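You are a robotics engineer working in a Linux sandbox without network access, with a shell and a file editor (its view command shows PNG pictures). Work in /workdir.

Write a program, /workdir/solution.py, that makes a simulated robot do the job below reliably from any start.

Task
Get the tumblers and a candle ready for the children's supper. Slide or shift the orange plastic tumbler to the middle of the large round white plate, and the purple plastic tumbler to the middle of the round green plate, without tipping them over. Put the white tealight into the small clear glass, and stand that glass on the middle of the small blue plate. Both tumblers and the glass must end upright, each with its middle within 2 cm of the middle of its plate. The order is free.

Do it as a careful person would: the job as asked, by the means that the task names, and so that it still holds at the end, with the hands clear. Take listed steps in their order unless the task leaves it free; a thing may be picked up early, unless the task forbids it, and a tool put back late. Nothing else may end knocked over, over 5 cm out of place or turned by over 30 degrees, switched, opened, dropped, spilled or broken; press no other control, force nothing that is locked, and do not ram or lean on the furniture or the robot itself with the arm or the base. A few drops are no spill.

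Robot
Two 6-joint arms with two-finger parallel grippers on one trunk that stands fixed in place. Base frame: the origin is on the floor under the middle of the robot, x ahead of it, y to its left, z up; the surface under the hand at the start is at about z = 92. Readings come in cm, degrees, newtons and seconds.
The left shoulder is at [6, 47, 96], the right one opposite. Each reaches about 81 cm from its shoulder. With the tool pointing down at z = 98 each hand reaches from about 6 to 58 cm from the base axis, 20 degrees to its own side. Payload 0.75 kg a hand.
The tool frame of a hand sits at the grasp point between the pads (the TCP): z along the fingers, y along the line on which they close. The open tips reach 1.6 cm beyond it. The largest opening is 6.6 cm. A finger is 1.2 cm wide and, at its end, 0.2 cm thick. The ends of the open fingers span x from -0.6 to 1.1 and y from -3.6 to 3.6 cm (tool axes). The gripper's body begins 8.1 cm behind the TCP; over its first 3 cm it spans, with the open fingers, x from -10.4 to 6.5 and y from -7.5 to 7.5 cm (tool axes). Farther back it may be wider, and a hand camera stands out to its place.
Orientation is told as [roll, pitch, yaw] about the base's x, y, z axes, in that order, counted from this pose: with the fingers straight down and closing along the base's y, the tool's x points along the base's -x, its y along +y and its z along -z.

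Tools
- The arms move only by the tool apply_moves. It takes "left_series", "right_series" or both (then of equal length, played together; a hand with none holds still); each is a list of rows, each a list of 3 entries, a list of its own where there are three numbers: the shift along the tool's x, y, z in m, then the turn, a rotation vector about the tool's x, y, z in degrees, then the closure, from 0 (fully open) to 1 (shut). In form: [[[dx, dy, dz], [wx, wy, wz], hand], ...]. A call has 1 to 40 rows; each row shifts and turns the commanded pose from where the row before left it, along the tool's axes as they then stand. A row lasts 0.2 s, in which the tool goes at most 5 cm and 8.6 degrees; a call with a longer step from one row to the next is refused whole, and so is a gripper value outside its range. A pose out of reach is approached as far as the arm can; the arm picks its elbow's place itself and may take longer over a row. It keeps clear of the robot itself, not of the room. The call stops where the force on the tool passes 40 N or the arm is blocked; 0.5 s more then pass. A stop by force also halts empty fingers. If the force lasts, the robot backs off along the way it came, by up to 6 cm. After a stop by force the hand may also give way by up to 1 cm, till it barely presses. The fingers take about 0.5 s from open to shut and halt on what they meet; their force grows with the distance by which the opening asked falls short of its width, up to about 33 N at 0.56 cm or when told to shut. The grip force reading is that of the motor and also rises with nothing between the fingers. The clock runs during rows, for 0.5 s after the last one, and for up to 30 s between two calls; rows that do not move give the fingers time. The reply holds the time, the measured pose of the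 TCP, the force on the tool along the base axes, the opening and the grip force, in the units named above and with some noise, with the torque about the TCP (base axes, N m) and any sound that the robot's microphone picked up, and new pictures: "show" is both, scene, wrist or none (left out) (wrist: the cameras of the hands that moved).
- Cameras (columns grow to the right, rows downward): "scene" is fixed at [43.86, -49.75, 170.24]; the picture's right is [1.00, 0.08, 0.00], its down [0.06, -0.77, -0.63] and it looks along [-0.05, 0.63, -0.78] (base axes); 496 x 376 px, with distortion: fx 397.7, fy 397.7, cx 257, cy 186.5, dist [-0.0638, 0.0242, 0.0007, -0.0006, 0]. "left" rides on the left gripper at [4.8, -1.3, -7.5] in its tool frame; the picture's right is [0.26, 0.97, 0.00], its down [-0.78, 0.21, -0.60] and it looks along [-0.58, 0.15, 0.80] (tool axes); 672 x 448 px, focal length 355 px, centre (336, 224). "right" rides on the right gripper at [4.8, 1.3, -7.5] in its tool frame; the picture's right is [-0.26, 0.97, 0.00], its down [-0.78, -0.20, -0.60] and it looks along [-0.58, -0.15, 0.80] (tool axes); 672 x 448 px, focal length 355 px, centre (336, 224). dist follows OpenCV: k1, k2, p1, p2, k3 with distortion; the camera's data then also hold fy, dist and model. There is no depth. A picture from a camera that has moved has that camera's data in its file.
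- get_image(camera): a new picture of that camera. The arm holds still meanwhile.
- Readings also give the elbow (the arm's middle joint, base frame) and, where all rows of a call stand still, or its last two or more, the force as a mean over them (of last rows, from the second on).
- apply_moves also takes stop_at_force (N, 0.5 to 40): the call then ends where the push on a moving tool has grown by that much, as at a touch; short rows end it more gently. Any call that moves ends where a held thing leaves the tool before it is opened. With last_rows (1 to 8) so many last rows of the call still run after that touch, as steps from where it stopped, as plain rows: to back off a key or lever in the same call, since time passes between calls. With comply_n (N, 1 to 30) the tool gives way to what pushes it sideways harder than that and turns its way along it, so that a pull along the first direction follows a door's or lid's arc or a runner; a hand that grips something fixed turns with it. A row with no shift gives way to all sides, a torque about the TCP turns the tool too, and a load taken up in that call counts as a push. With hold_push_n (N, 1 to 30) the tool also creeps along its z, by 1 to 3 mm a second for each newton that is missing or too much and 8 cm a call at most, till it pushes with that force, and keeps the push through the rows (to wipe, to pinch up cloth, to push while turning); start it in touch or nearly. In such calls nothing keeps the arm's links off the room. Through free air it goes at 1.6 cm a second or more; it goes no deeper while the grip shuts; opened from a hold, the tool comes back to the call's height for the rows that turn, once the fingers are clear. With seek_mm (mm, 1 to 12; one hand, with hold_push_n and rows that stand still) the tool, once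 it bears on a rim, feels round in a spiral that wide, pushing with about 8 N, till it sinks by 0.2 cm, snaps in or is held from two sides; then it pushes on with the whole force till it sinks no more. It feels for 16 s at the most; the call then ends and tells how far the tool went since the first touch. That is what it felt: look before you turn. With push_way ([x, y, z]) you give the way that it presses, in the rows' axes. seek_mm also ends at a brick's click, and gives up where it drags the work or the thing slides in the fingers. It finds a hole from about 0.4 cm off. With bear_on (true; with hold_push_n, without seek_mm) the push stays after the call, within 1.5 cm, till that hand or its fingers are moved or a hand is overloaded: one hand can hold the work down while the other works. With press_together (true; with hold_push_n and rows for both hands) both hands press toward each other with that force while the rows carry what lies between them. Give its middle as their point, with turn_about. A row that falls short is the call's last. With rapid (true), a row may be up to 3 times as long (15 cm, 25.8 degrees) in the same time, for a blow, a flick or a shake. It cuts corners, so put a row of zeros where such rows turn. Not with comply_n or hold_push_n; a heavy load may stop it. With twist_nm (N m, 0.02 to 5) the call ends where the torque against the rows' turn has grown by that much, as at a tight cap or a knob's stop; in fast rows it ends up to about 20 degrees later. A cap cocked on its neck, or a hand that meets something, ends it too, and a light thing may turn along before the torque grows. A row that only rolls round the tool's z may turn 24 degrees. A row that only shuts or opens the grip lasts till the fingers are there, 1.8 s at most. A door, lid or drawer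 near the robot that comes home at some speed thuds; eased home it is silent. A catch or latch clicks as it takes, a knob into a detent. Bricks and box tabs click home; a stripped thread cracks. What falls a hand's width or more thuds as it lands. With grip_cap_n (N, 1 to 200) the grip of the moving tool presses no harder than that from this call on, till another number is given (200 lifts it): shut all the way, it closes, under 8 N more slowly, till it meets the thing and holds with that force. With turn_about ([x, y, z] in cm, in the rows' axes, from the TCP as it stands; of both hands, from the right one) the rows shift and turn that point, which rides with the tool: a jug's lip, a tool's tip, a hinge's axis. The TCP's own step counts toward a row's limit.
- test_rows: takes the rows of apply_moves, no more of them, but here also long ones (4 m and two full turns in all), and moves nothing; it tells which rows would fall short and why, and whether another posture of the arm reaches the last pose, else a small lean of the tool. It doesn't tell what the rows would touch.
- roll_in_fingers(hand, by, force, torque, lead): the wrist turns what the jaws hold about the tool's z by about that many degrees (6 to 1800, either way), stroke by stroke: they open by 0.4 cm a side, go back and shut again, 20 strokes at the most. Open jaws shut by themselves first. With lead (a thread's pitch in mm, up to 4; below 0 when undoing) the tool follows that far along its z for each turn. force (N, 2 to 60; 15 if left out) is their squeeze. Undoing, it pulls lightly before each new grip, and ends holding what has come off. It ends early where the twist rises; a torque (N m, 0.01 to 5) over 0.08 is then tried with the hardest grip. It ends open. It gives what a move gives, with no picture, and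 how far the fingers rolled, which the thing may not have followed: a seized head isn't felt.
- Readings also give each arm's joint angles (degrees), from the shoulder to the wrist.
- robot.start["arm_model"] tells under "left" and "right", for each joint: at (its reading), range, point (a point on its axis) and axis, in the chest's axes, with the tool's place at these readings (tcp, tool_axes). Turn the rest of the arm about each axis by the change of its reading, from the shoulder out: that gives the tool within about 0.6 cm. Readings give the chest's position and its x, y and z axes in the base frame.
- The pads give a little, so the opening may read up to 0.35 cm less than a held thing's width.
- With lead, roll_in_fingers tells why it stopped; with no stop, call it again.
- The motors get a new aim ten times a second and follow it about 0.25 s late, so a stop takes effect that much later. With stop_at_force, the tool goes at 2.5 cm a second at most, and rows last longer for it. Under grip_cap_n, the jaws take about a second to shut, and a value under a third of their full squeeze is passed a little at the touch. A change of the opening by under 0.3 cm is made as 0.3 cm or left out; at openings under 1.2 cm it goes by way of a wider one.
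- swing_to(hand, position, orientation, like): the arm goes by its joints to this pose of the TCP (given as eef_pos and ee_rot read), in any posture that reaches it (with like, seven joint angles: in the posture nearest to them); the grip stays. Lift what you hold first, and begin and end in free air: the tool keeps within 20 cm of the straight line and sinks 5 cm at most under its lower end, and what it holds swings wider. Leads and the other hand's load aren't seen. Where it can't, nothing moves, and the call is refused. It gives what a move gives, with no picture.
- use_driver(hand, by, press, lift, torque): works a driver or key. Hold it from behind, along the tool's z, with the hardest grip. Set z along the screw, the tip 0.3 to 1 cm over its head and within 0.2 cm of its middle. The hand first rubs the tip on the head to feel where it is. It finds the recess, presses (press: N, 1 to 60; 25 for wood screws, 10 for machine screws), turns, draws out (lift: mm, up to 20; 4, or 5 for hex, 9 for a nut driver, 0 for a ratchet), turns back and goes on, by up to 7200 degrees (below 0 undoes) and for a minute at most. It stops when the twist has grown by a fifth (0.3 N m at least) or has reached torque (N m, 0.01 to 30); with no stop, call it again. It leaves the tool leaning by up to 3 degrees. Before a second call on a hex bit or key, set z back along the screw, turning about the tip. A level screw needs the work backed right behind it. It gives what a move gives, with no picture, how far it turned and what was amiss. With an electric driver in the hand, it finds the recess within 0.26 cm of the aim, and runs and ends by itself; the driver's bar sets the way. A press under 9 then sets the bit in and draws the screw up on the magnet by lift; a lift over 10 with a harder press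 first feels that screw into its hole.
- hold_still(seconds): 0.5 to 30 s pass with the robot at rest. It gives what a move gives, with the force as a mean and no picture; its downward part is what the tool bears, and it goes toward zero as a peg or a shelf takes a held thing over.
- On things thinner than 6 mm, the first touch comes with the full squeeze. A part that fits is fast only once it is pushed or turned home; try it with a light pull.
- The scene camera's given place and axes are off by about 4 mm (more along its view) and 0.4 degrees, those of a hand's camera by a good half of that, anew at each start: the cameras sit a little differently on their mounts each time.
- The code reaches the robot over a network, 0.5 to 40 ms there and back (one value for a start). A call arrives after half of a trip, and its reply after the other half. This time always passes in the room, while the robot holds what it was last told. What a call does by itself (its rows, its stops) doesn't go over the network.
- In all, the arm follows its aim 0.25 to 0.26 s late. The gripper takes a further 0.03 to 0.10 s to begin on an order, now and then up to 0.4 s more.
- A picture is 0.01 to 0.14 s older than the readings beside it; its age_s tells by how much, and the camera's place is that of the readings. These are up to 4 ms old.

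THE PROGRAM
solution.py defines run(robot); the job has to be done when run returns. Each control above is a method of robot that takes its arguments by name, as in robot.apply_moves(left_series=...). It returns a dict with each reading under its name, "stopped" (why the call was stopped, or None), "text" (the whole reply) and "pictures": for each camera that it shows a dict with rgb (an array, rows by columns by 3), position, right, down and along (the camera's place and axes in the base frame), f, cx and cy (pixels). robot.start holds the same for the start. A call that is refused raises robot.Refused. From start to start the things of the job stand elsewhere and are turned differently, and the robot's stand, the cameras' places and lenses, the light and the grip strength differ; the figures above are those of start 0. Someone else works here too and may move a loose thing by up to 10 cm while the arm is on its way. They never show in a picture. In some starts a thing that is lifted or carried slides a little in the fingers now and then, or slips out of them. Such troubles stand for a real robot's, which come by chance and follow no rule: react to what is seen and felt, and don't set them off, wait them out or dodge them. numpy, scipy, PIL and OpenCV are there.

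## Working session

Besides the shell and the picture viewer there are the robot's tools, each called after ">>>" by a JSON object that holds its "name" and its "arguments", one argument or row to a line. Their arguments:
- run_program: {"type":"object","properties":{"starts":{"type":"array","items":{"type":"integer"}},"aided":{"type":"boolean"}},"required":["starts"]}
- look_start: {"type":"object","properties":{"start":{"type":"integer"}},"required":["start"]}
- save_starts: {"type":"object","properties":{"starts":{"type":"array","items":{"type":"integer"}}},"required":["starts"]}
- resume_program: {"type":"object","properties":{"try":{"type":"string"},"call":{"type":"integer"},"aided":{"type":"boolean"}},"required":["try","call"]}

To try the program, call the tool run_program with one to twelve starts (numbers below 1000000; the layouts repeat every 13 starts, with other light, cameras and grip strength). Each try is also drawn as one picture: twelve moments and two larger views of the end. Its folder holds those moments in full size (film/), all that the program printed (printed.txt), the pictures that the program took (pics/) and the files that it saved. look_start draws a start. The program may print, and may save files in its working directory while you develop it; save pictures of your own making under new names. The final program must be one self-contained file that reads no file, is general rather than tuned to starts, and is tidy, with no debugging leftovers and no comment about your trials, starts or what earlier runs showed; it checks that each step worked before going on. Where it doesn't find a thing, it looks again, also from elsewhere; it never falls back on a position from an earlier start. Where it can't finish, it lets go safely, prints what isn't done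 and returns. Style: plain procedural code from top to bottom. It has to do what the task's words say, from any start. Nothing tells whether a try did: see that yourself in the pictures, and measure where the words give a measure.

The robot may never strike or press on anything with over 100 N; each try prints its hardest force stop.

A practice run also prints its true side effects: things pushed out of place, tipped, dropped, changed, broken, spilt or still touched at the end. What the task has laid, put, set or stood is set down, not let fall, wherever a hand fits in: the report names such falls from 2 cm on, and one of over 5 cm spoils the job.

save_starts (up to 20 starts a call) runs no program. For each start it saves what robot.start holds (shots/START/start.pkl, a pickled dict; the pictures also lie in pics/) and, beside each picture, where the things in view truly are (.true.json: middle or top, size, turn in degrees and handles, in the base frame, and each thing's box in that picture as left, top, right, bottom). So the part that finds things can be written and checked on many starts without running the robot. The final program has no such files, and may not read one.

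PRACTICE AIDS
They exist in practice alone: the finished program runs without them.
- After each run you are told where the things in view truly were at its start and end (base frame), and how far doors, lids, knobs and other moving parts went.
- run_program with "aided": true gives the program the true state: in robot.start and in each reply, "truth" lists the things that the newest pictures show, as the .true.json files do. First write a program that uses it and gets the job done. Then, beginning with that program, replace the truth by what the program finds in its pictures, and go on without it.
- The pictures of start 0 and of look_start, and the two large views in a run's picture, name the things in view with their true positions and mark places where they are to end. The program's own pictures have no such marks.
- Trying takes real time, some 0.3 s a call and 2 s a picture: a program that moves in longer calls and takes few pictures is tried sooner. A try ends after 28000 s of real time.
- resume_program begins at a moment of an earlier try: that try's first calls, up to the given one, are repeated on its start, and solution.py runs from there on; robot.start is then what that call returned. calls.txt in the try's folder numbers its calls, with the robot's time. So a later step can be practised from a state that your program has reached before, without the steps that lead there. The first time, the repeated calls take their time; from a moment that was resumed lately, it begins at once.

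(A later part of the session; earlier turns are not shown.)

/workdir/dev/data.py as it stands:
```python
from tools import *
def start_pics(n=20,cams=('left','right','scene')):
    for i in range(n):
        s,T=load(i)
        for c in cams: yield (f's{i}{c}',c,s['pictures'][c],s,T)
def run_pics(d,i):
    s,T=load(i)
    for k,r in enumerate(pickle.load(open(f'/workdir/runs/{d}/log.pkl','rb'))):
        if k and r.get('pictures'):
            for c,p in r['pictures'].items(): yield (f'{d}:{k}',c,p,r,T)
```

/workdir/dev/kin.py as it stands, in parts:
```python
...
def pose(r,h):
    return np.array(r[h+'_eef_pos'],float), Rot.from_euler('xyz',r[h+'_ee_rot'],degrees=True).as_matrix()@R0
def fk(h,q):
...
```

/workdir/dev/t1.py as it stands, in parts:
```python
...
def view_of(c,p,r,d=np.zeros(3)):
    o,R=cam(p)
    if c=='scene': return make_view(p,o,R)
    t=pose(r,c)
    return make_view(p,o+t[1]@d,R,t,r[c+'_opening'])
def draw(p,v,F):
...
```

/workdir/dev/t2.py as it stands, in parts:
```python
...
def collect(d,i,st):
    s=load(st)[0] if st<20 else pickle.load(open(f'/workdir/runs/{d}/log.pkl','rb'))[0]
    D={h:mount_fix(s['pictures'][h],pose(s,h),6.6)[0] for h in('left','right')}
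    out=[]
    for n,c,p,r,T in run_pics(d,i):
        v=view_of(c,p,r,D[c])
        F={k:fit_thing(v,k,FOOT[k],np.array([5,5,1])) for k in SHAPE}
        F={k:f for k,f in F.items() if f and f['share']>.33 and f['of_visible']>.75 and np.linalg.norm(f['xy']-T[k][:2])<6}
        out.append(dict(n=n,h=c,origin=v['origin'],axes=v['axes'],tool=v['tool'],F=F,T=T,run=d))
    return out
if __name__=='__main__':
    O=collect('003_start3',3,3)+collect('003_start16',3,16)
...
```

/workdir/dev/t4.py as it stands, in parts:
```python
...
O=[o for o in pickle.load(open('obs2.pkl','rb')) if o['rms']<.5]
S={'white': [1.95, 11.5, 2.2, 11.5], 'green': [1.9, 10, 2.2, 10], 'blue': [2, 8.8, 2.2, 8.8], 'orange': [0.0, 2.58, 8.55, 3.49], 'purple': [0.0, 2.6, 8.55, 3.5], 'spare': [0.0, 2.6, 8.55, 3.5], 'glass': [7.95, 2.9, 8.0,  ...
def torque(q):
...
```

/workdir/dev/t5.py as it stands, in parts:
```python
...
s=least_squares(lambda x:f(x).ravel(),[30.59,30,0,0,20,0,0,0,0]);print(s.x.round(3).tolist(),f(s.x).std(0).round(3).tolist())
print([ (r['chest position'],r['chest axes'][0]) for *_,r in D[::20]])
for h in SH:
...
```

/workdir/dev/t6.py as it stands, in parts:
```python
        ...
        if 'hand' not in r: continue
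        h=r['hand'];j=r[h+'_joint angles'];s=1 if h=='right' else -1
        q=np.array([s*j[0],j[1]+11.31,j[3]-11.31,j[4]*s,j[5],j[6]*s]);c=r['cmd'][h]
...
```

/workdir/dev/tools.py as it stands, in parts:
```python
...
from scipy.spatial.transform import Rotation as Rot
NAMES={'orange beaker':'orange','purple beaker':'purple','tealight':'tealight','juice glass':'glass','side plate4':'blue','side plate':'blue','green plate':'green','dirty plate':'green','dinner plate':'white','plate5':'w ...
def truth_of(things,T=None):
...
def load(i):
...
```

```bash
cd /workdir; cat > dev/sol.py <<'E'
"""Centre the two tumblers on their plates, put the tealight into the glass and stand the glass on the blue plate.

Lengths are in cm and angles in degrees. Every picture refines one map, which holds the places of the things
together with the errors of the arms' joint readings. A "spot" is a pose of a hand with a level closing axis:
x, y, z of the middle of the fingertips, the bearing of the camera's side, and the fingers' lean to that bearing.
"""
import itertools

import cv2
import numpy as np
from scipy.ndimage import map_coordinates
from scipy.optimize import least_squares
from scipy.spatial.transform import Rotation

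COUNTER, WALL, PLATE_FLOOR, GLASS_FLOOR = 92.0, 82.0, 0.5, 1.2
PLATES = ('white', 'green', 'blue')
GOAL = {'orange': 'white', 'purple': 'green', 'tealight': 'glass', 'glass': 'blue'}
TITLE = {'orange': 'orange tumbler', 'purple': 'purple tumbler', 'tealight': 'tealight', 'glass': 'glass',
         'white': 'white plate', 'green': 'green plate', 'blue': 'blue plate'}
# Outline by which a thing is seen: lowest height, radius there, greatest height, radius there.
SHAPE = {'white': (1.95, 11.5, 2.2, 11.5), 'green': (1.9, 10.0, 2.2, 10.0), 'blue': (2.0, 8.8, 2.2, 8.8),
         'orange': (0.0, 2.6, 8.55, 3.5), 'purple': (0.0, 2.6, 8.55, 3.5), 'spare': (0.0, 2.6, 8.55, 3.5),
         'glass': (7.95, 2.9, 8.0, 2.9), 'tealight': (1.45, 1.86, 1.5, 1.86)}
# Grasp: height over the foot, how far the tips pass the axis, opening before, width held, force, leans allowed.
TUMBLER_GRASP = {'height': 3.4, 'depth': 1.2, 'open': 6.6, 'width': 5.9, 'force': 10, 'leans': (40, 45, 50, 55)}
GRASP = {'orange': TUMBLER_GRASP, 'purple': TUMBLER_GRASP,
         'glass': {'height': 5.6, 'depth': 1.2, 'open': 6.6, 'width': 5.7, 'force': 20, 'leans': (40, 45, 50, 55, 60)},
         'tealight': {'height': 0.9, 'depth': 0.0, 'open': 5.4, 'width': 3.7, 'force': 12,
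                      'leans': (0, 8, -8, 15, -15, 22, -22, 28, -28)}}

SIDE = {'left': -1, 'right': 1}
SHOULDER = {'left': np.array([6.0, 47.0, 96.0]), 'right': np.array([6.0, -47.0, 96.0])}
UPPER_ARM, FOREARM, HAND, ELBOW_KINK = 30.58, 29.96, 20.0, 11.31
FRICTION = np.array([0.1, 0.7, 0.45, 0.15, 0.3, 0.12])
WIDEST = 6.6
TIP = np.array([0.36, 0.0, 1.65])
# One finger in the tool frame, y counted from its pad: its edge as the camera sees it, and its two convex parts.
FINGER_EDGE = np.array([[1.44, 1.61, -1.5], [0.87, 0.03, 1.68], [-0.14, 0.0, 1.62], [-1.98, 0.5, -3.5]])
FINGER_PARTS = [np.array([[0.87, 0, 1.7], [-0.14, 0, 1.65], [1.8, 2.4, -3.1], [1.9, 0.45, -3.8], [-2.6, 0.7, -5.2], [-2, 2.6, -4.5]]),
                np.array([[2.7, 0.55, -4.6], [2.7, 2.6, -4.5], [3.2, 0.6, -5.6], [3.2, 2.7, -5.6], [0, 0.6, -6], [0, 2.7, -6]])]
# Boxes round the rest of the hand, as ranges of x, y and z: rail, camera, bracket, wrist.
HAND_BOXES = [((-2, 2), (-7.5, 7.5), (-11.5, -8.1)), ((2, 6.5), (-3.5, 3.5), (-9.5, -7)),
              ((-11.2, -2), (-2.2, 2.2), (-13, -9.6)), ((-3.5, 3.5), (-3.5, 3.5), (-23, -11))]

# Where the map keeps what: joint offsets and shift of each arm, turn and shift of the scene camera, feet of the things.
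SLOT = {'left': np.arange(0, 9), 'right': np.arange(9, 18), 'scene': np.arange(18, 24),
        **{name: np.arange(24 + 3 * k, 27 + 3 * k) for k, name in enumerate(SHAPE)}}
ARM_DOUBT = [0.7, 0.7, 0.7, 4.5, 4.5, 4.5, 1.2, 1.2, 1.2]


# ---------------------------------------------------------------- arm geometry

def about_z(angle):
    c, s = np.cos(np.radians(angle)), np.sin(np.radians(angle))
    return np.array([[c, -s, 0], [s, c, 0], [0, 0, 1]])


def about_y(angle):
    c, s = np.cos(np.radians(angle)), np.sin(np.radians(angle))
    return np.array([[c, 0, s], [0, 1, 0], [-s, 0, c]])


def wrapped(angle):
    return (angle + 180) % 360 - 180


def read_joints(reading, hand):
    j, side = reading[hand + '_joint angles'], SIDE[hand]
    return np.array([side * j[0], j[1] + ELBOW_KINK, j[3] - ELBOW_KINK, side * j[4], j[5], side * j[6]])


def read_pose(reading, hand):
    turn = Rotation.from_euler('xyz', reading[hand + '_ee_rot'], degrees=True).as_matrix()
    return np.array(reading[hand + '_eef_pos'], float), turn @ about_y(180)


def forward(hand, q):
    upper = about_z(q[0]) @ about_y(q[1])
    fore = upper @ about_y(q[2])
    axes = fore @ about_z(q[3]) @ about_y(q[4]) @ about_z(q[5])
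    return SHOULDER[hand] + UPPER_ARM * upper[:, 2] + FOREARM * fore[:, 2] + HAND * axes[:, 2], axes


def inverse(hand, position, axes):
    """Joint angles for a tool pose; out of reach, the elbow comes out straight."""
    w = position - HAND * axes[:, 2] - SHOULDER[hand]
    bend = np.arccos(np.clip((w @ w - UPPER_ARM ** 2 - FOREARM ** 2) / (2 * UPPER_ARM * FOREARM), -1, 1))
    pitch = np.arctan2(np.hypot(w[0], w[1]), w[2]) - np.arctan2(FOREARM * np.sin(bend), UPPER_ARM + FOREARM * np.cos(bend))
    arm = np.degrees([np.arctan2(w[1], w[0]), pitch, bend])
    m = (about_z(arm[0]) @ about_y(arm[1] + arm[2])).T @ axes
    return np.r_[arm, np.degrees([np.arctan2(m[1, 2], m[0, 2]), np.arccos(np.clip(m[2, 2], -1, 1)), np.arctan2(m[2, 1], -m[2, 0])])]


def joint_room(q):
    """Degrees left to the nearest joint limit, stretched or folded pose, or touch of the hand on the forearm."""
    steepest = np.interp(abs(q[5]), [70, 110, 145], [122, 112, 98])
    return min(78 - q[1], q[1] + 60, q[2] - 10, 145 - q[2], 170 - abs(q[3]), q[4] - 10, steepest - q[4], 172 - abs(q[5]))


def true_pose(state, hand, q):
    position, axes = forward(hand, q + state[SLOT[hand][:6]])
    return position + state[SLOT[hand][6:]], axes


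def hand_pose(world, hand):
    return true_pose(world['state'], hand, read_joints(world['now'], hand))


def attitude(bearing, lean):
    return about_z(bearing) @ about_y(180 - lean) @ about_z(180)


def joints_for(world, hand, spot):
    axes, errors = attitude(*spot[3:]), world['state'][SLOT[hand]]
    return wrapped(inverse(hand, spot[:3] - axes @ TIP - errors[6:], axes) - errors[:6])


def spot_of(world, hand):
    position, axes = hand_pose(world, hand)
    bearing = np.degrees(np.arctan2(-axes[0, 1], axes[1, 1])) + 180
    lean = np.degrees(np.arctan2(axes[:, 2] @ about_z(bearing)[:, 0], -axes[2, 2]))
    return np.r_[position + axes @ TIP, wrapped(bearing), lean]


def backed(spot, back, up=0.0):
    """The spot drawn back along the fingers and raised."""
    return spot + np.r_[[0, 0, up] - back * attitude(*spot[3:])[:, 2], 0, 0]


# ---------------------------------------------------------------- finding things in one picture

def to_pixels(view, points):
    p = (points - view['origin']) @ view['axes']
    xy = p[..., :2] / np.maximum(p[..., 2:], 0.05)
    r2 = np.minimum((xy ** 2).sum(-1, keepdims=True), 2.0)
    return xy * (1 + view['dist'][0] * r2 + view['dist'][1] * r2 ** 2) * view['focal'] + view['centre']


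def to_rays(view, pixels):
    xy = seen = (pixels - view['centre']) / view['focal']
    for _ in range(4):
        r2 = (xy ** 2).sum(-1, keepdims=True)
        xy = seen / (1 + view['dist'][0] * r2 + view['dist'][1] * r2 ** 2)
    return np.concatenate([xy, np.ones_like(r2)], -1)


def on_level(origin, rays, level):
    return origin[:2] + rays[..., :2] * (level - origin[2]) / np.minimum(rays[..., 2:], -0.02)


def sample(image, pixels):
    if image.ndim == 3:
        return np.stack([sample(image[..., k], pixels) for k in range(image.shape[2])], -1)
    return map_coordinates(image, [pixels[..., 1] - 0.5, pixels[..., 0] - 0.5], order=1, mode='nearest')


def camera_of(picture):
    axes = Rotation.from_matrix(np.array([picture['right'], picture['down'], picture['along']], float).T).as_matrix()
    return {'origin': np.array(picture['position'], float), 'axes': axes, 'dist': picture.get('dist', [0, 0]),
            'focal': np.array([picture['f'], picture.get('fy', picture['f'])]), 'centre': np.array([picture['cx'], picture['cy']])}


def finger_points(points, opening, side):
    return (points + [0, opening / 2, 0]) * [1, side, 1]


def mount_error(reading, hand):
    """How far a hand's camera sits off its given place, in tool axes, from where the fingers show."""
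    picture = reading['pictures'][hand]
    view, (position, axes) = camera_of(picture), read_pose(reading, hand)
    corners = [finger_points(FINGER_EDGE, reading[hand + '_opening'], side)[::-side] for side in (-1, 1)]
    edges = np.array([[a + (b - a) * f, a + (b - a) * (f + 0.01)]
                      for line in corners for a, b in zip(line, line[1:]) for f in np.linspace(0.1, 0.9, 10)])
    light = cv2.GaussianBlur(np.log(picture['rgb'].mean(2, dtype=np.float32) + 10), (0, 0), 0.9)
    error = np.zeros(3)
    for step, count, blur in ((0.1, 9, 2.5), (0.03, 4, 1.0), (0.01, 3, 0.5)):
        gx, gy = (cv2.GaussianBlur(cv2.Sobel(light, -1, *order) / 8, (0, 0), blur) for order in ((1, 0), (0, 1)))
        trials = error + step * np.array(list(itertools.product(range(-count, count + 1), repeat=3)))
        at, ahead = (to_pixels(view, position + (edges[:, k] - trials[:, None]) @ axes.T) for k in (0, 1))
        along = (ahead - at) / np.linalg.norm(ahead - at, axis=-1, keepdims=True)
        error = trials[np.clip(sample(gx, at) * along[..., 1] - sample(gy, at) * along[..., 0], -0.05, 0.1).mean(1).argmax()]
    return error


def crests(strength, angle, least, free):
    """Places and normals of the ridge lines of a filter's response."""
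    rows, cols = np.nonzero((strength > least) & free)
    at, middle = np.stack([cols, rows], -1) + 0.5, strength[rows, cols]
    normal = np.stack([np.cos(angle[rows, cols]), np.sin(angle[rows, cols])], -1)
    before, after = sample(strength, at - normal), sample(strength, at + normal)
    top = (middle > before) & (middle >= after)
    shift = 0.5 * (before - after)[top] / (before + after - 2 * middle)[top]
    return at[top] + shift[:, None] * normal[top], normal[top]


def colour_classes(colour):
    red, blue, light = colour.T
    return {'green': (red < -0.1) & (blue < -0.12) & (light > -0.7),
            'blue': (red < -0.07) & (red > -0.33) & (blue > 0.085) & (blue < 0.33) & (light > -0.35),
            'spare': (red < -0.35) & (blue > 0.25),
            'purple': (red > 0.1) & (blue > 0.2),
            'orange': (red > 0.2) & (red - blue > 0.95),
            'white': (np.hypot(red - 0.04, blue + 0.07) < 0.13) & (light > 0.15),
            'tealight': (np.hypot(red - 0.02, blue + 0.08) < 0.11) & (light > 0.25)}


def free_pixels(view, size, tool, opening):
    """The part of a picture that the hand's own fingers do not cover."""
    hidden = np.ones(size, np.uint8)
    hidden[1:-1, 1:-1] = 0
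    for side, part in itertools.product((-1, 1), FINGER_PARTS if tool else []):
        corners = to_pixels(view, tool[0] + finger_points(part, opening, side) @ tool[1].T)
        cv2.fillConvexPoly(hidden, cv2.convexHull(corners.astype(np.int32)), 1)
    return cv2.dilate(hidden, np.ones((7, 7), np.uint8)) == 0


def edge_marks(rgb, free):
    """For each coloured thing, the edge points that have its colour on one side, with normals to that side."""
    rgb = cv2.GaussianBlur(rgb.astype(np.float32), (0, 0), 0.9)
    log = np.log(rgb + 10)
    colour = np.dstack([log[..., 0] - log[..., 1], log[..., 2] - log[..., 1], log.mean(2)])
    grey = free & (np.hypot(colour[..., 0] + 0.03, colour[..., 1] - 0.05) < 0.11) & (rgb[..., 1] > 55) & (rgb[..., 1] < 150)
    colour -= np.median(colour[grey], 0) if grey.sum() > 2000 else [-0.03, 0.05, 4.7]
    gx, gy = cv2.Sobel(rgb, -1, 1, 0) / 8, cv2.Sobel(rgb, -1, 0, 1) / 8
    xx, yy, xy = (gx * gx).sum(2), (gy * gy).sum(2), (gx * gy).sum(2)
    at, normal = crests(np.sqrt(xx + yy), 0.5 * np.arctan2(2 * xy, xx - yy), 4.0, free)
    at, normal = np.vstack([at, at]), np.vstack([normal, -normal])
    inner, outer = sample(colour, at + 3 * normal), sample(colour, at - 3 * normal)
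    inside, outside, marks = colour_classes(inner), colour_classes(outer), {}
    for name in inside:
        keep = inside[name] & (inner[:, 2] - outer[:, 2] > 0.18 if name in ('white', 'tealight') else ~outside[name])
        marks[name] = at[keep], normal[keep]
    return marks


def rim_marks(rgb, free, width):
    """Points on thin dark lines, as the rim of a clear glass makes them."""
    light = cv2.GaussianBlur(np.log(rgb.mean(2, dtype=np.float32) + 10), (0, 0), width)
    xx, yy, xy = (cv2.Sobel(light, -1, *order) / 4 for order in ((2, 0), (0, 2), (1, 1)))
    depth = (0.5 * (xx + yy) + np.hypot(0.5 * (xx - yy), xy)) * width ** 2
    at, normal = crests(depth, 0.5 * np.arctan2(2 * xy, xx - yy), 0.022, free)
    sides = np.stack([sample(light, at + side * 2.5 * width * normal) for side in (-1, 1)]) - sample(light, at)
    keep = (sides.min(0) > 0.04) & (sides.min(0) > 0.25 * sides.max(0))
    return np.vstack([at[keep], at[keep]]), np.vstack([normal[keep], -normal[keep]])


def misfit(origin, rays, name, foot):
    """Angle in radians by which each ray misses the outline of an upright thing, and the outward direction there."""
    low, r_low, high, r_high = SHAPE[name]
    slope = rays[:, :2] / np.minimum(rays[:, 2:], -0.02)
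    start = origin[:2] - foot[:2] + slope * (foot[2] - origin[2])
    taper = (r_high - r_low) / (high - low)
    run = np.linalg.norm(slope, axis=1) + 1e-9
    along = (start * slope).sum(1) / run
    across = np.sqrt(np.maximum((start ** 2).sum(1) - along ** 2, 0))
    height = np.clip((across * taper / np.sqrt(np.maximum(run ** 2 - taper ** 2, 1e-9)) - along) / run, low, high)
    radial = start + slope * height[:, None]
    radius = np.linalg.norm(radial, axis=1) + 1e-9
    outward = radial / radius[:, None]
    distance = np.abs(origin[2] - foot[2] - height) * np.sqrt(1 + run ** 2) + 1e-6
    return (radius - r_low - taper * (height - low)) / distance / np.sqrt(1 + (outward * slope).sum(1) ** 2), outward


def candidates(view, name, level, around, reach):
    """The likeliest middles of a thing's top circle, each with its apparent scale, by voting."""
    (at, normal), (high, radius) = view['marks'][name], SHAPE[name][2:]
    point, beside, within = (on_level(view['origin'], to_rays(view, pixels) @ view['axes'].T, level + high)
                             for pixels in (at, at + normal[:, ::-1] * [1, -1], at + normal))
    length = np.linalg.norm(beside - point, axis=1)
    inward = (beside - point)[:, ::-1] * [1, -1] / (length[:, None] + 1e-9)
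    inward *= np.sign(((within - point) * inward).sum(1))[:, None]
    cell, corner, scales = radius / 10, around - reach, np.geomspace(0.8, 1.25, 7)
    size = (2 * reach / cell).astype(int)
    votes = np.stack([cv2.GaussianBlur(np.histogram2d(*((point + scale * radius * inward - corner) / cell).T, size, [[0, k] for k in size],
                                                      weights=np.minimum(length, 2 * cell) / (2 * np.pi * scale * radius))[0], (0, 0), 1.3)
                      for scale in scales])
    best, found = votes.max(0), []
    while len(found) < 3 and best.max() > 0.006:
        i, j = np.unravel_index(best.argmax(), best.shape)
        found.append((corner + (np.array([i, j]) + 0.5) * cell, scales[votes[:, i, j].argmax()]))
        best[max(i - 5, 0):i + 6, max(j - 5, 0):j + 6] = 0
    return found


def tilted(view, change):
    turn = Rotation.from_rotvec([change[0], change[1], 0], degrees=True).as_matrix()
    return {**view, 'origin': view['origin'] + [0, 0, change[2]], 'axes': turn @ view['axes']}


def coverage(view, name, foot, outward):
    """The share of a thing's outline on which marks were met, and that share of its part in sight."""
    low, r_low, high, r_high = SHAPE[name]
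    angle = (np.arange(36) + 0.5) * np.pi / 18
    ring = np.stack([np.cos(angle), np.sin(angle), 0 * angle], -1)
    upper, lower = foot + ring * r_high + [0, 0, high], foot + ring * r_low + [0, 0, low]
    ray = upper - view['origin']
    is_upper = (ray * ring).sum(1) / np.minimum(ray[:, 2], -0.01) < (r_high - r_low) / (high - low)
    pixels = to_pixels(view, np.where(is_upper[:, None], upper, lower))
    in_sight = sample(view['free'].astype(np.float32), pixels) > 0.5
    arc = np.linalg.norm(np.roll(pixels, 1, 0) - pixels, axis=1)
    hits = np.bincount((np.arctan2(outward[:, 1], outward[:, 0]) // (np.pi / 18)).astype(int) % 36, minlength=36)
    met = hits >= 0.3 * np.minimum(arc, np.median(arc))
    return met.sum() / 36, met.sum() / max((in_sight | met).sum(), 1)


def fit_outline(view, name, level, xy, scale, doubt):
    """Fit a thing's outline to the marks near a candidate, letting the camera's tilt and height give by about doubt."""
    (at, normal), (high, radius) = view['marks'][name], SHAPE[name][2:]
    rays, nudged = to_rays(view, at), to_rays(view, at + normal)
    steep = 0.55 / (rays ** 2).sum(1)

    def pixels_off(x, some):
        camera = tilted(view, x)
        miss, outward = misfit(camera['origin'], some @ camera['axes'].T, name, np.r_[x[3:], level])
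        return miss * view['focal'][0], outward

    drop = view['origin'][2] - level - high
    x = np.r_[0, 0, drop / scale - drop, view['origin'][:2] + (xy - view['origin'][:2]) / scale]
    size = view['focal'][0] * radius / np.linalg.norm(np.r_[xy, level + high] - view['origin'])
    for gate in (max(0.2 * size, 2.5), max(0.08 * size, 2), max(0.03 * size, 1.5), 1.5, None):
        miss, outward = pixels_off(x, rays)
        near = (np.abs(miss) < (gate or 1.3)) & (miss - pixels_off(x, nudged)[0] > steep)
        if near.sum() < 12:
            return None
        if gate:
            some = rays[near][::1 + near.sum() // 150]
            x = least_squares(lambda y: np.r_[pixels_off(y, some)[0] * 3 / gate, np.repeat(y[:3] / doubt, 9) / 2],
                              x, loss='soft_l1', max_nfev=8).x
    camera = tilted(view, x)
    share, of_visible = coverage(camera, name, np.r_[x[3:], level], outward[near])
    to_top = view['axes'] @ camera['axes'].T @ (np.r_[x[3:], level + high] - camera['origin'])
    order = np.argsort(np.arctan2(outward[near, 1], outward[near, 0]))
    return {'xy': on_level(view['origin'], to_top, level + high), 'share': share, 'of_visible': of_visible,
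            'rays': rays[near][order[np.linspace(0, len(order) - 1, 24).astype(int)]],
            'score': share + of_visible - 0.02 * ((x[:3] / doubt) ** 2).sum()}


# ---------------------------------------------------------------- the map

def new_world(start):
    state = np.r_[np.zeros(24), np.ravel([[50, 0, COUNTER + PLATE_FLOOR * (name in ('orange', 'purple'))] for name in SHAPE])]
    doubt = np.r_[ARM_DOUBT, ARM_DOUBT, [0.4] * 3, [0.5] * 3, [40, 40, 0.05] * len(SHAPE)]
    return {'state': state, 'cover': np.diag(doubt ** 2), 'known': set(), 'now': start, 'held': None,
            'mount': {hand: mount_error(start, hand) for hand in SIDE},
            'aim': {hand: inverse(hand, *read_pose(start, hand)) for hand in SIDE},
            'way': {hand: np.zeros(6) for hand in SIDE}, 'closure': {hand: 0.0 for hand in SIDE},
            'looked': {hand: read_joints(start, hand) for hand in SIDE}}


def foot_of(world, name):
    return world['state'][SLOT[name]]


def expect(world, name, foot, sideways, upward):
    """Forget what was measured of a thing and expect its foot here, within so much."""
    k = SLOT[name]
    world['state'][k] = foot
    world['cover'][k, :] = world['cover'][:, k] = 0
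    world['cover'][k, k] = np.square([sideways, sideways, upward])


def camera_pose(world, camera, given, state):
    """Where a camera truly is, for one state of the map."""
    if camera == 'scene':
        errors = state[SLOT['scene']]
        return given['origin'] + errors[3:], Rotation.from_rotvec(errors[:3], degrees=True).as_matrix() @ given['axes']
    q = read_joints(world['now'], camera)
    (read, read_axes), (position, axes) = forward(camera, q), true_pose(state, camera, q)
    turn = axes @ read_axes.T
    return position + turn @ (given['origin'] - read) + axes @ world['mount'][camera], turn @ given['axes']


def refit(world, camera, given, fits, loose):
    """The map's state, covariance and misfit after one picture, if the things in loose may have been moved."""
    prior, state, cover = world['state'], world['state'].copy(), world['cover'].copy()
    for name, fit in fits.items():
        state[SLOT[name][:2]] = fit['xy']
        cover[SLOT[name][:2], SLOT[name][:2]] += 36 * (name in loose)

    def residuals(x):
        origin, axes = camera_pose(world, camera, given, x)
        return given['focal'][0] * np.concatenate([misfit(origin, fit['rays'] @ axes.T, name, x[SLOT[name]])[0] for name, fit in fits.items()])

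    for _ in range(4):
        miss = residuals(state)
        slopes = np.zeros((len(miss), len(state)))
        for k in np.concatenate([SLOT[name] for name in (camera, *fits)]):
            slopes[:, k] = (residuals(state + 1e-4 * (np.arange(len(state)) == k)) - miss) / 1e-4
        surprise = slopes @ (state - prior) - miss
        weight = np.linalg.inv(slopes @ cover @ slopes.T + np.eye(len(miss)))
        gain = cover @ slopes.T @ weight
        state = prior + gain @ surprise
    cover -= gain @ slopes @ cover
    return state, (cover + cover.T) / 2, surprise @ weight @ surprise - 0.25 * len(miss)


def find_things(world, view, doubt):
    """The best outline of each thing in a view, marked as sure where it is plain enough to stand alone."""
    fits = {}
    for name in SHAPE:
        foot, known = foot_of(world, name), name in world['known']
        around, reach = (foot[:2], np.array([16, 16])) if known else (np.array([50, -5]), np.array([32, 60]))
        tried = [fit_outline(view, name, foot[2], xy, scale, doubt) for xy, scale in candidates(view, name, foot[2], around, reach)]
        for fit in filter(None, tried):
            fit['sure'] = fit['share'] > 0.45 and fit['of_visible'] > 0.75 and fit['score'] > 1.3
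            expected = known and np.linalg.norm(fit['xy'] - foot[:2]) < 1.5 + doubt[0]
            fit['score'] += 0.3 * expected
            usable = fit['sure'] or expected and fit['share'] > 0.25 and fit['of_visible'] > 0.55
            if usable and (name not in fits or fit['score'] > fits[name]['score']):
                fits[name] = fit
    return fits


def observe(world, camera, picture):
    """Take a picture into the map; returns the names of the things seen in it."""
    given, tool, opening, k = camera_of(picture), None, None, SLOT[camera]
    if camera in SIDE:
        q = read_joints(world['now'], camera)
        travel, world['looked'][camera] = np.abs(q - world['looked'][camera]).max(), q
        world['cover'][k, k] += (np.array([0.3, 0.3, 0.3, 1, 1, 1, 0.2, 0.2, 0.2]) * min(0.1 + 0.01 * travel, 0.6)) ** 2
        tool, opening = hand_pose(world, camera), world['now'][camera + '_opening']
    origin, axes = camera_pose(world, camera, given, world['state'])
    view = {**given, 'origin': origin, 'axes': axes}
    free = view['free'] = free_pixels(view, picture['rgb'].shape[:2], tool, opening)
    rim_width = float(np.clip(0.075 * picture['f'] / max(origin[2] - COUNTER - 6, 5), 0.9, 3.0))
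    view['marks'] = {**edge_marks(picture['rgb'], free), 'glass': rim_marks(picture['rgb'], free, rim_width)}
    unsure = np.sqrt(world['cover'][k, k].max())
    fits = find_things(world, view, np.array([1, 1, 0.45]) + unsure * np.array([0.5, 0.5, 0.15]))

    loose = set()
    while fits:
        state, cover, strain = refit(world, camera, given, fits, loose)
        trials = {name: refit(world, camera, given, fits, loose | {name})[2] for name in fits if name not in loose and strain > 15}
        odd = min(trials, key=trials.get, default=None)
        if odd is None or trials[odd] > strain - 12:
            world['state'], world['cover'] = state, cover
            break
        if fits[odd]['sure']:
            loose.add(odd)
        else:
            del fits[odd]
    world['known'] |= set(fits)
    return set(fits)
E
cat > dev/t7.py <<'E'
from data import *
import sol,time,sys
from sol import *
np.set_printoptions(suppress=True,precision=2,linewidth=220)
orig=sol.find_things;last={}
def ft(*a):
    f=orig(*a);last.clear();last.update(f);return f
sol.find_things=ft
def rep(w,T,tag,seen,t):
    print(tag,f'{t:.1f}s',' '.join(f"{n[:2]}{'*' if n in seen else '!' if n in last else ''}:{np.linalg.norm(foot_of(w,n)[:2]-T[n][:2]):.1f}"+(f"({last[n]['share']:.2f},{last[n]['of_visible']:.2f})" if n in last else '') for n in SHAPE if n in w['known']))
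if __name__=='__main__':
  for i in range(int(sys.argv[1]),int(sys.argv[2])):
    s,T=load(i);w=new_world(s)
    for c in('scene','left','right'):
        t=time.time();seen=observe(w,c,s['pictures'][c]);rep(w,T,f'{i}{c[0]}',seen,time.time()-t)
    print('   ',w['state'][:18],set(SHAPE)-w['known'])
E
cd dev; OMP_NUM_THREADS=1 python t7.py 0 20
```

```text
0s 0.6s wh*:1.3(1.00,1.00) gr*:0.9(0.89,0.89) bl*:1.0(1.00,1.00) or*:1.4(0.92,0.92) pu*:0.9(0.97,0.97) sp*:1.5(0.83,0.83) gl*:1.2(0.86,0.86) te*:1.4(0.97,0.97)
0l 0.4s wh*:0.8(0.86,1.00) gr:0.6 bl*:0.6(0.50,1.00) or*:0.8(0.78,0.78) pu:0.5 sp*:0.7(0.83,0.83) gl:0.8 te:0.9
0r 0.6s wh:0.7 gr*:0.4(0.72,0.84) bl*:0.5(0.78,1.00) or:0.6 pu*:0.4(0.97,0.97) sp:0.6 gl*:0.6(0.72,1.00) te!:0.7(0.39,0.82)
    [ 0.34 -0.16 -0.04 -2.49  1.68 -3.57  0.42  1.23  0.19  0.2  -0.18 -0.11  2.32 -2.5  -0.51 -0.89  0.02  0.07] set()
1s 0.6s wh*:1.3(0.89,0.89) gr*:1.9(0.97,0.97) bl*:1.7(1.00,1.00) or*:1.6(1.00,1.00) pu*:2.0(0.83,0.83) sp*:1.5(0.86,0.86) te*:1.8(0.97,0.97)
1l 0.2s wh:1.3 gr:1.9 bl:1.7 or:1.6 pu:2.0 sp:1.5 te:1.8
1r 0.3s wh:1.0 gr*:1.4(0.78,0.88) bl*:1.3(0.61,1.00) or:1.2 pu*:1.4(1.00,1.00) sp:1.2 te*:1.3(0.47,1.00)
    [ 0.    0.    0.    0.    0.    0.    0.    0.    0.   -0.18 -0.06 -0.02  0.15  0.71  0.56  0.14 -1.1   0.13] {'glass'}
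2s 0.6s wh*:1.1(0.89,0.89) gr*:1.6(0.78,0.78) bl*:1.5(1.00,1.00) or*:1.3(1.00,1.00) pu*:1.9(0.97,0.97) sp*:1.3(0.83,0.83) te*:1.6(0.86,0.86)
2l 0.4s wh*:0.8(0.81,1.00) gr:1.0 bl*:1.1(0.67,1.00) or*:1.0(0.83,0.83) pu:1.2 sp*:1.0(0.83,0.83) gl*:1.1(1.00,1.00) te*:1.0(0.69,1.00)
2r 0.3s wh:0.6 gr*:0.8(0.75,0.90) bl*:0.8(1.00,1.00) or:0.7 pu*:0.9(1.00,1.00) sp:0.8 gl:0.9 te*:0.8(0.58,1.00)
    [ 0.12  0.01 -0.01 -1.78 -0.08  1.95  0.71  0.19  0.16 -0.21  0.07  0.04 -1.54  1.91  1.58  0.76 -0.04  0.26] set()
3s 0.6s gr*:0.9(0.89,0.89) bl*:0.8(1.00,1.00) or*:0.7(0.94,0.94) pu*:0.6(0.81,0.81) te*:0.9(0.94,0.94)
3l 0.2s gr:0.9 bl:0.8 or:0.7 pu:0.6 te:0.9
3r 0.4s gr*:0.6(0.89,1.00) bl*:0.6(0.67,1.00) or:0.5 pu*:0.6(1.00,1.00) gl*:0.6(0.78,1.00) te*:0.6(0.61,1.00)
    [ 0.    0.    0.    0.    0.    0.    0.    0.    0.   -0.14  0.02  0.03  0.07  2.11 -0.86  0.57 -0.44  0.18] {'spare', 'white'}
4s 0.7s gr*:1.4(1.00,1.00) bl*:1.6(0.81,0.81) pu*:1.4(0.89,0.89) sp*:1.7(0.94,0.94) gl*:1.4(0.97,0.97) te*:1.5(0.89,0.89)
4l 0.5s wh*:0.9(0.86,1.00) gr:1.0 bl*:1.0(0.67,1.00) or*:1.0(0.83,0.83) pu*:1.0(0.28,1.00) sp*:1.2(0.81,0.81) gl*:1.0(0.56,0.95) te*:1.0(1.00,1.00)
4r 0.1s wh:0.9 gr:1.0 bl:1.0 or:1.0 pu:1.0 sp:1.2 gl:1.0 te:1.0
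    [ 0.23 -0.07 -0.07 -2.08 -1.5  -4.21  0.53  0.33  0.29  0.    0.    0.    0.    0.    0.    0.    0.    0.  ] set()
5s 0.5s gr*:1.7(1.00,1.00) or*:1.5(0.81,0.81) pu*:1.8(0.94,0.94) gl*:1.7(0.92,0.92) te*:1.6(0.97,0.97)
5l 0.4s wh*:0.9(0.94,1.00) gr:1.4 bl*:0.9(0.61,1.00) or*:1.1(0.78,0.78) pu:1.5 sp*:0.8(0.83,0.83) gl:1.4 te:1.3
5r 0.1s wh:0.9 gr:1.4 bl:0.9 or:1.1 pu:1.5 sp:0.8 gl:1.4 te:1.3
    [-0.16  0.11 -0.05  2.23 -0.46  3.04  0.47 -0.97  0.7   0.    0.    0.    0.    0.    0.    0.    0.    0.  ] set()
6s 0.6s wh*:0.8(1.00,1.00) gr*:0.5(0.89,0.89) bl*:0.7(1.00,1.00) or*:1.0(0.89,0.89) pu*:0.7(0.97,0.97) sp*:1.3(0.81,0.81) gl*:0.7(0.94,0.94) te*:0.8(0.97,0.97)
6l 0.5s wh*:0.3(0.78,1.00) gr:0.1 bl*:0.3(0.61,1.00) or*:0.4(0.86,0.86) pu:0.2 sp*:0.6(0.83,0.83) gl*:0.3(0.81,0.97) te*:0.3(1.00,1.00)
6r 0.1s wh:0.3 gr:0.1 bl:0.3 or:0.4 pu:0.2 sp:0.6 gl:0.3 te:0.3
    [ 0.29 -0.2  -0.09 -3.06 -0.02 -3.28  0.52  0.97  0.28  0.    0.    0.    0.    0.    0.    0.    0.    0.  ] set()
7s 0.7s wh*:0.4(0.89,0.89) gr*:0.6(0.94,0.94) bl*:0.3(1.00,1.00) or*:0.4(1.00,1.00) pu*:0.6(0.81,0.81) sp*:0.2(0.83,0.83) te*:0.7(0.94,0.94)
7l 0.2s wh:0.4 gr:0.6 bl:0.3 or:0.4 pu:0.6 sp:0.2 te:0.7
7r 0.4s wh:0.0 gr*:0.5(0.75,0.87) bl*:0.2(0.67,1.00) or:0.2 pu*:0.5(0.97,0.97) sp:0.2 gl*:0.4(0.58,0.88) te*:0.4(0.58,1.00)
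    [ 0.    0.    0.    0.    0.    0.    0.    0.    0.    0.2  -0.13 -0.05 -3.12 -1.37 -5.1  -0.68  0.17 -0.08] set()
8s 0.5s wh*:0.5(0.89,0.89) gr*:0.5(0.86,0.86) bl*:0.8(0.94,0.94) or*:0.7(0.86,0.86) pu*:0.6(0.86,0.86) sp*:1.0(0.83,0.83) te*:0.6(0.83,0.83)
8l 0.2s wh:0.5 gr:0.5 bl:0.8 or:0.7 pu:0.6 sp:1.0 te:0.6
8r 0.4s wh:0.3 gr*:0.6(0.86,1.00) bl*:0.6(0.67,1.00) or:0.5 pu*:0.6(0.97,0.97) sp:0.7 te*:0.5(0.58,1.00)
    [ 0.    0.    0.    0.    0.    0.    0.    0.    0.    0.03  0.07  0.02 -0.98  0.56 -2.2   0.28  0.02  0.05] {'glass'}
9s 0.5s wh*:1.7(0.89,0.89) gr*:2.3(1.00,1.00) bl*:1.9(1.00,1.00) or*:1.9(0.97,0.97) pu*:2.3(0.83,0.83) sp*:1.8(0.86,0.86) te*:2.2(0.86,0.86)
9l 0.2s wh:1.7 gr:2.3 bl:1.9 or:1.9 pu:2.3 sp:1.8 te:2.2
9r 0.4s wh:1.0 gr*:1.3(0.83,1.00) bl*:1.1(0.67,1.00) or:1.1 pu*:1.3(0.94,0.94) sp:1.0 gl*:1.2(0.75,1.00) te*:1.2(1.00,1.00)
    [ 0.    0.    0.    0.    0.    0.    0.    0.    0.   -0.31 -0.05  0.    2.12  2.18 -0.19  0.85 -1.59  0.2 ] set()
10s 0.8s gr*:0.9(0.86,0.86) bl*:0.5(0.92,0.92) pu*:1.0(0.86,0.86) sp*:0.4(0.83,0.83) te*:0.9(0.92,0.92)
10l 0.3s gr:0.9 bl:0.5 pu:1.0 sp:0.4 te:0.9
10r 0.6s gr*:0.6(0.78,0.88) bl*:0.3(0.61,1.00) pu*:0.6(0.94,0.94) sp:0.2 gl*:0.4(0.69,1.00) te*:0.5(1.00,1.00)
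    [ 0.    0.    0.    0.    0.    0.    0.    0.    0.    0.16 -0.06 -0.   -3.3   0.99 -4.59 -0.37 -0.06  0.1 ] {'orange', 'white'}
11s 0.9s gr*:1.3(0.86,0.86) bl*:1.1(1.00,1.00) or*:1.1(1.00,1.00) pu*:1.5(0.86,0.86) sp*:1.1(0.81,0.81) te*:1.2(0.83,0.83)
11l 0.4s gr:1.3 bl:1.1 or:1.1 pu:1.5 sp:1.1 te:1.2
11r 0.6s gr*:1.1(0.86,0.86) bl*:0.9(0.44,1.00) or:1.0 pu*:1.1(1.00,1.00) sp:1.0 te*:1.0(1.00,1.00)
    [ 0.    0.    0.    0.    0.    0.    0.    0.    0.   -0.02  0.12  0.05 -3.98  1.55 -0.26  0.42  0.09  0.14] {'glass', 'white'}
12s 0.9s wh*:0.9(0.89,0.89) gr*:1.4(0.89,0.89) bl*:1.0(1.00,1.00) or*:1.0(1.00,1.00) pu*:1.4(0.83,0.83) sp*:0.9(0.89,0.89) te*:1.3(0.97,0.97)
12l 0.3s wh:0.9 gr:1.4 bl:1.0 or:1.0 pu:1.4 sp:0.9 te:1.3
12r 0.9s wh:0.5 gr*:1.1(0.92,1.00) bl*:1.0(0.64,1.00) or:0.8 pu*:1.3(0.92,0.92) sp:0.7 gl*:1.1(0.58,1.00) te*:0.9(0.44,1.00)
    [ 0.    0.    0.    0.    0.    0.    0.    0.    0.   -0.11 -0.26 -0.1  -0.85 -0.47  0.13 -0.32 -0.93  0.19] set()
13s 1.0s wh*:0.5(0.89,0.89) bl*:0.7(1.00,1.00) or*:0.6(1.00,1.00) pu*:0.7(0.83,0.83) sp*:0.8(0.83,0.83) te*:0.8(0.97,0.97)
13l 0.7s wh*:0.3(0.72,0.93) bl*:0.5(0.58,1.00) or*:0.4(0.89,0.89) pu:0.4 sp*:0.5(0.81,0.81) te*:0.4(1.00,1.00)
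13r 0.3s wh:0.3 bl:0.5 or:0.4 pu:0.4 sp:0.5 te:0.4
    [ 0.35  0.    0.   -2.8   1.96 -3.74  1.05  0.42  0.43  0.    0.    0.    0.    0.    0.    0.    0.    0.  ] {'green', 'glass'}
14s 0.5s wh*:1.1(0.81,0.81) or*:1.1(0.81,0.81) sp*:1.2(0.94,0.94) gl*:1.0(0.92,0.92) te*:1.1(0.89,0.89)
14l 0.1s wh:1.1 or:1.1 sp:1.2 gl:1.0 te:1.1
14r 0.4s wh:0.9 gr*:0.9(0.78,0.90) bl*:1.1(0.94,1.00) or:1.0 pu*:0.9(0.97,0.97) sp:1.1 gl*:0.8(1.00,1.00) te*:1.0(0.50,1.00)
    [ 0.    0.    0.    0.    0.    0.    0.    0.    0.    0.07  0.06  0.01  0.5   0.17  0.41 -0.06  0.56  0.1 ] set()
15s 0.6s wh*:0.4(1.00,1.00) bl*:0.2(1.00,1.00) or*:0.6(0.94,0.94) pu*:0.2(0.94,0.94) sp*:0.7(0.83,0.83) te*:0.5(0.97,0.97)
15l 0.4s wh*:0.3(0.83,1.00) bl*:0.1(0.78,1.00) or*:0.3(0.89,0.89) pu:0.0 sp*:0.4(0.83,0.83) gl*:0.2(1.00,1.00) te*:0.3(0.69,1.00)
15r 0.1s wh:0.3 bl:0.1 or:0.3 pu:0.0 sp:0.4 gl:0.2 te:0.3
    [ 0.03 -0.13 -0.05 -1.75  0.21  2.08 -0.01  0.63 -0.04  0.    0.    0.    0.    0.    0.    0.    0.    0.  ] {'green'}
16s 0.5s gr*:0.7(0.89,0.89) bl*:0.5(1.00,1.00) or*:0.7(0.92,0.92) pu*:0.6(0.83,0.83) te*:0.9(0.92,0.92)
16l 0.2s gr:0.7 bl:0.5 or:0.7 pu:0.6 te:0.9
16r 0.3s gr*:0.7(0.83,0.94) bl*:0.5(0.61,1.00) or:0.6 pu*:0.7(0.86,0.86) te*:0.8(0.92,0.97)
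    [ 0.    0.    0.    0.    0.    0.    0.    0.    0.   -0.1  -0.04  0.01 -0.13  1.93 -1.18  0.29 -0.64  0.06] {'glass', 'spare', 'white'}
17s 0.6s wh*:0.5(0.89,0.89) bl*:0.9(1.00,1.00) or*:0.6(1.00,1.00) sp*:0.9(0.86,0.86) te*:0.8(0.78,0.78)
17l 0.6s wh*:0.3(0.86,1.00) bl*:0.4(0.64,1.00) or*:0.4(0.86,0.86) sp*:0.5(0.81,0.81) gl*:0.5(0.61,0.96) te*:0.5(0.78,1.00)
17r 0.1s wh:0.3 bl:0.4 or:0.4 sp:0.5 gl:0.5 te:0.5
    [ 0.12 -0.13 -0.08 -1.97 -1.45 -4.46 -0.07  0.21  0.23  0.    0.    0.    0.    0.    0.    0.    0.    0.  ] {'green', 'purple'}
18s 0.7s gr*:1.1(0.86,0.86) or*:1.3(0.89,0.89) pu*:1.1(0.86,0.86) te*:1.1(1.00,1.00)
18l 0.5s wh*:1.2(0.89,1.00) gr:1.2 bl*:2.5(0.89,1.00) or*:1.4(0.83,0.83) pu:1.2 sp*:2.3(0.83,0.83) gl*:1.9(0.47,1.00) te:1.1
18r 0.1s wh:1.2 gr:1.2 bl:2.5 or:1.4 pu:1.2 sp:2.3 gl:1.9 te:1.1
    [-0.08  0.05 -0.    3.84 -0.76  1.58  0.04 -0.33  0.06  0.    0.    0.    0.    0.    0.    0.    0.    0.  ] set()
19s 0.5s wh*:1.0(1.00,1.00) bl*:0.9(1.00,1.00) or*:1.2(0.94,0.94) pu*:0.8(0.97,0.97) sp*:1.5(0.92,0.92) gl*:1.0(0.83,0.83) te*:1.0(0.97,0.97)
19l 0.5s wh*:0.6(0.81,1.00) bl*:0.6(0.69,1.00) or*:0.7(0.86,0.86) pu:0.4 sp*:0.8(0.83,0.83) gl*:0.5(0.67,0.92) te*:0.6(1.00,1.00)
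19r 0.1s wh:0.6 bl:0.6 or:0.7 pu:0.4 sp:0.8 gl:0.5 te:0.6
    [ 0.34 -0.24 -0.1  -3.17  0.14 -3.34  0.54  1.17  0.27  0.    0.    0.    0.    0.    0.    0.    0.    0.  ] {'green'}
```

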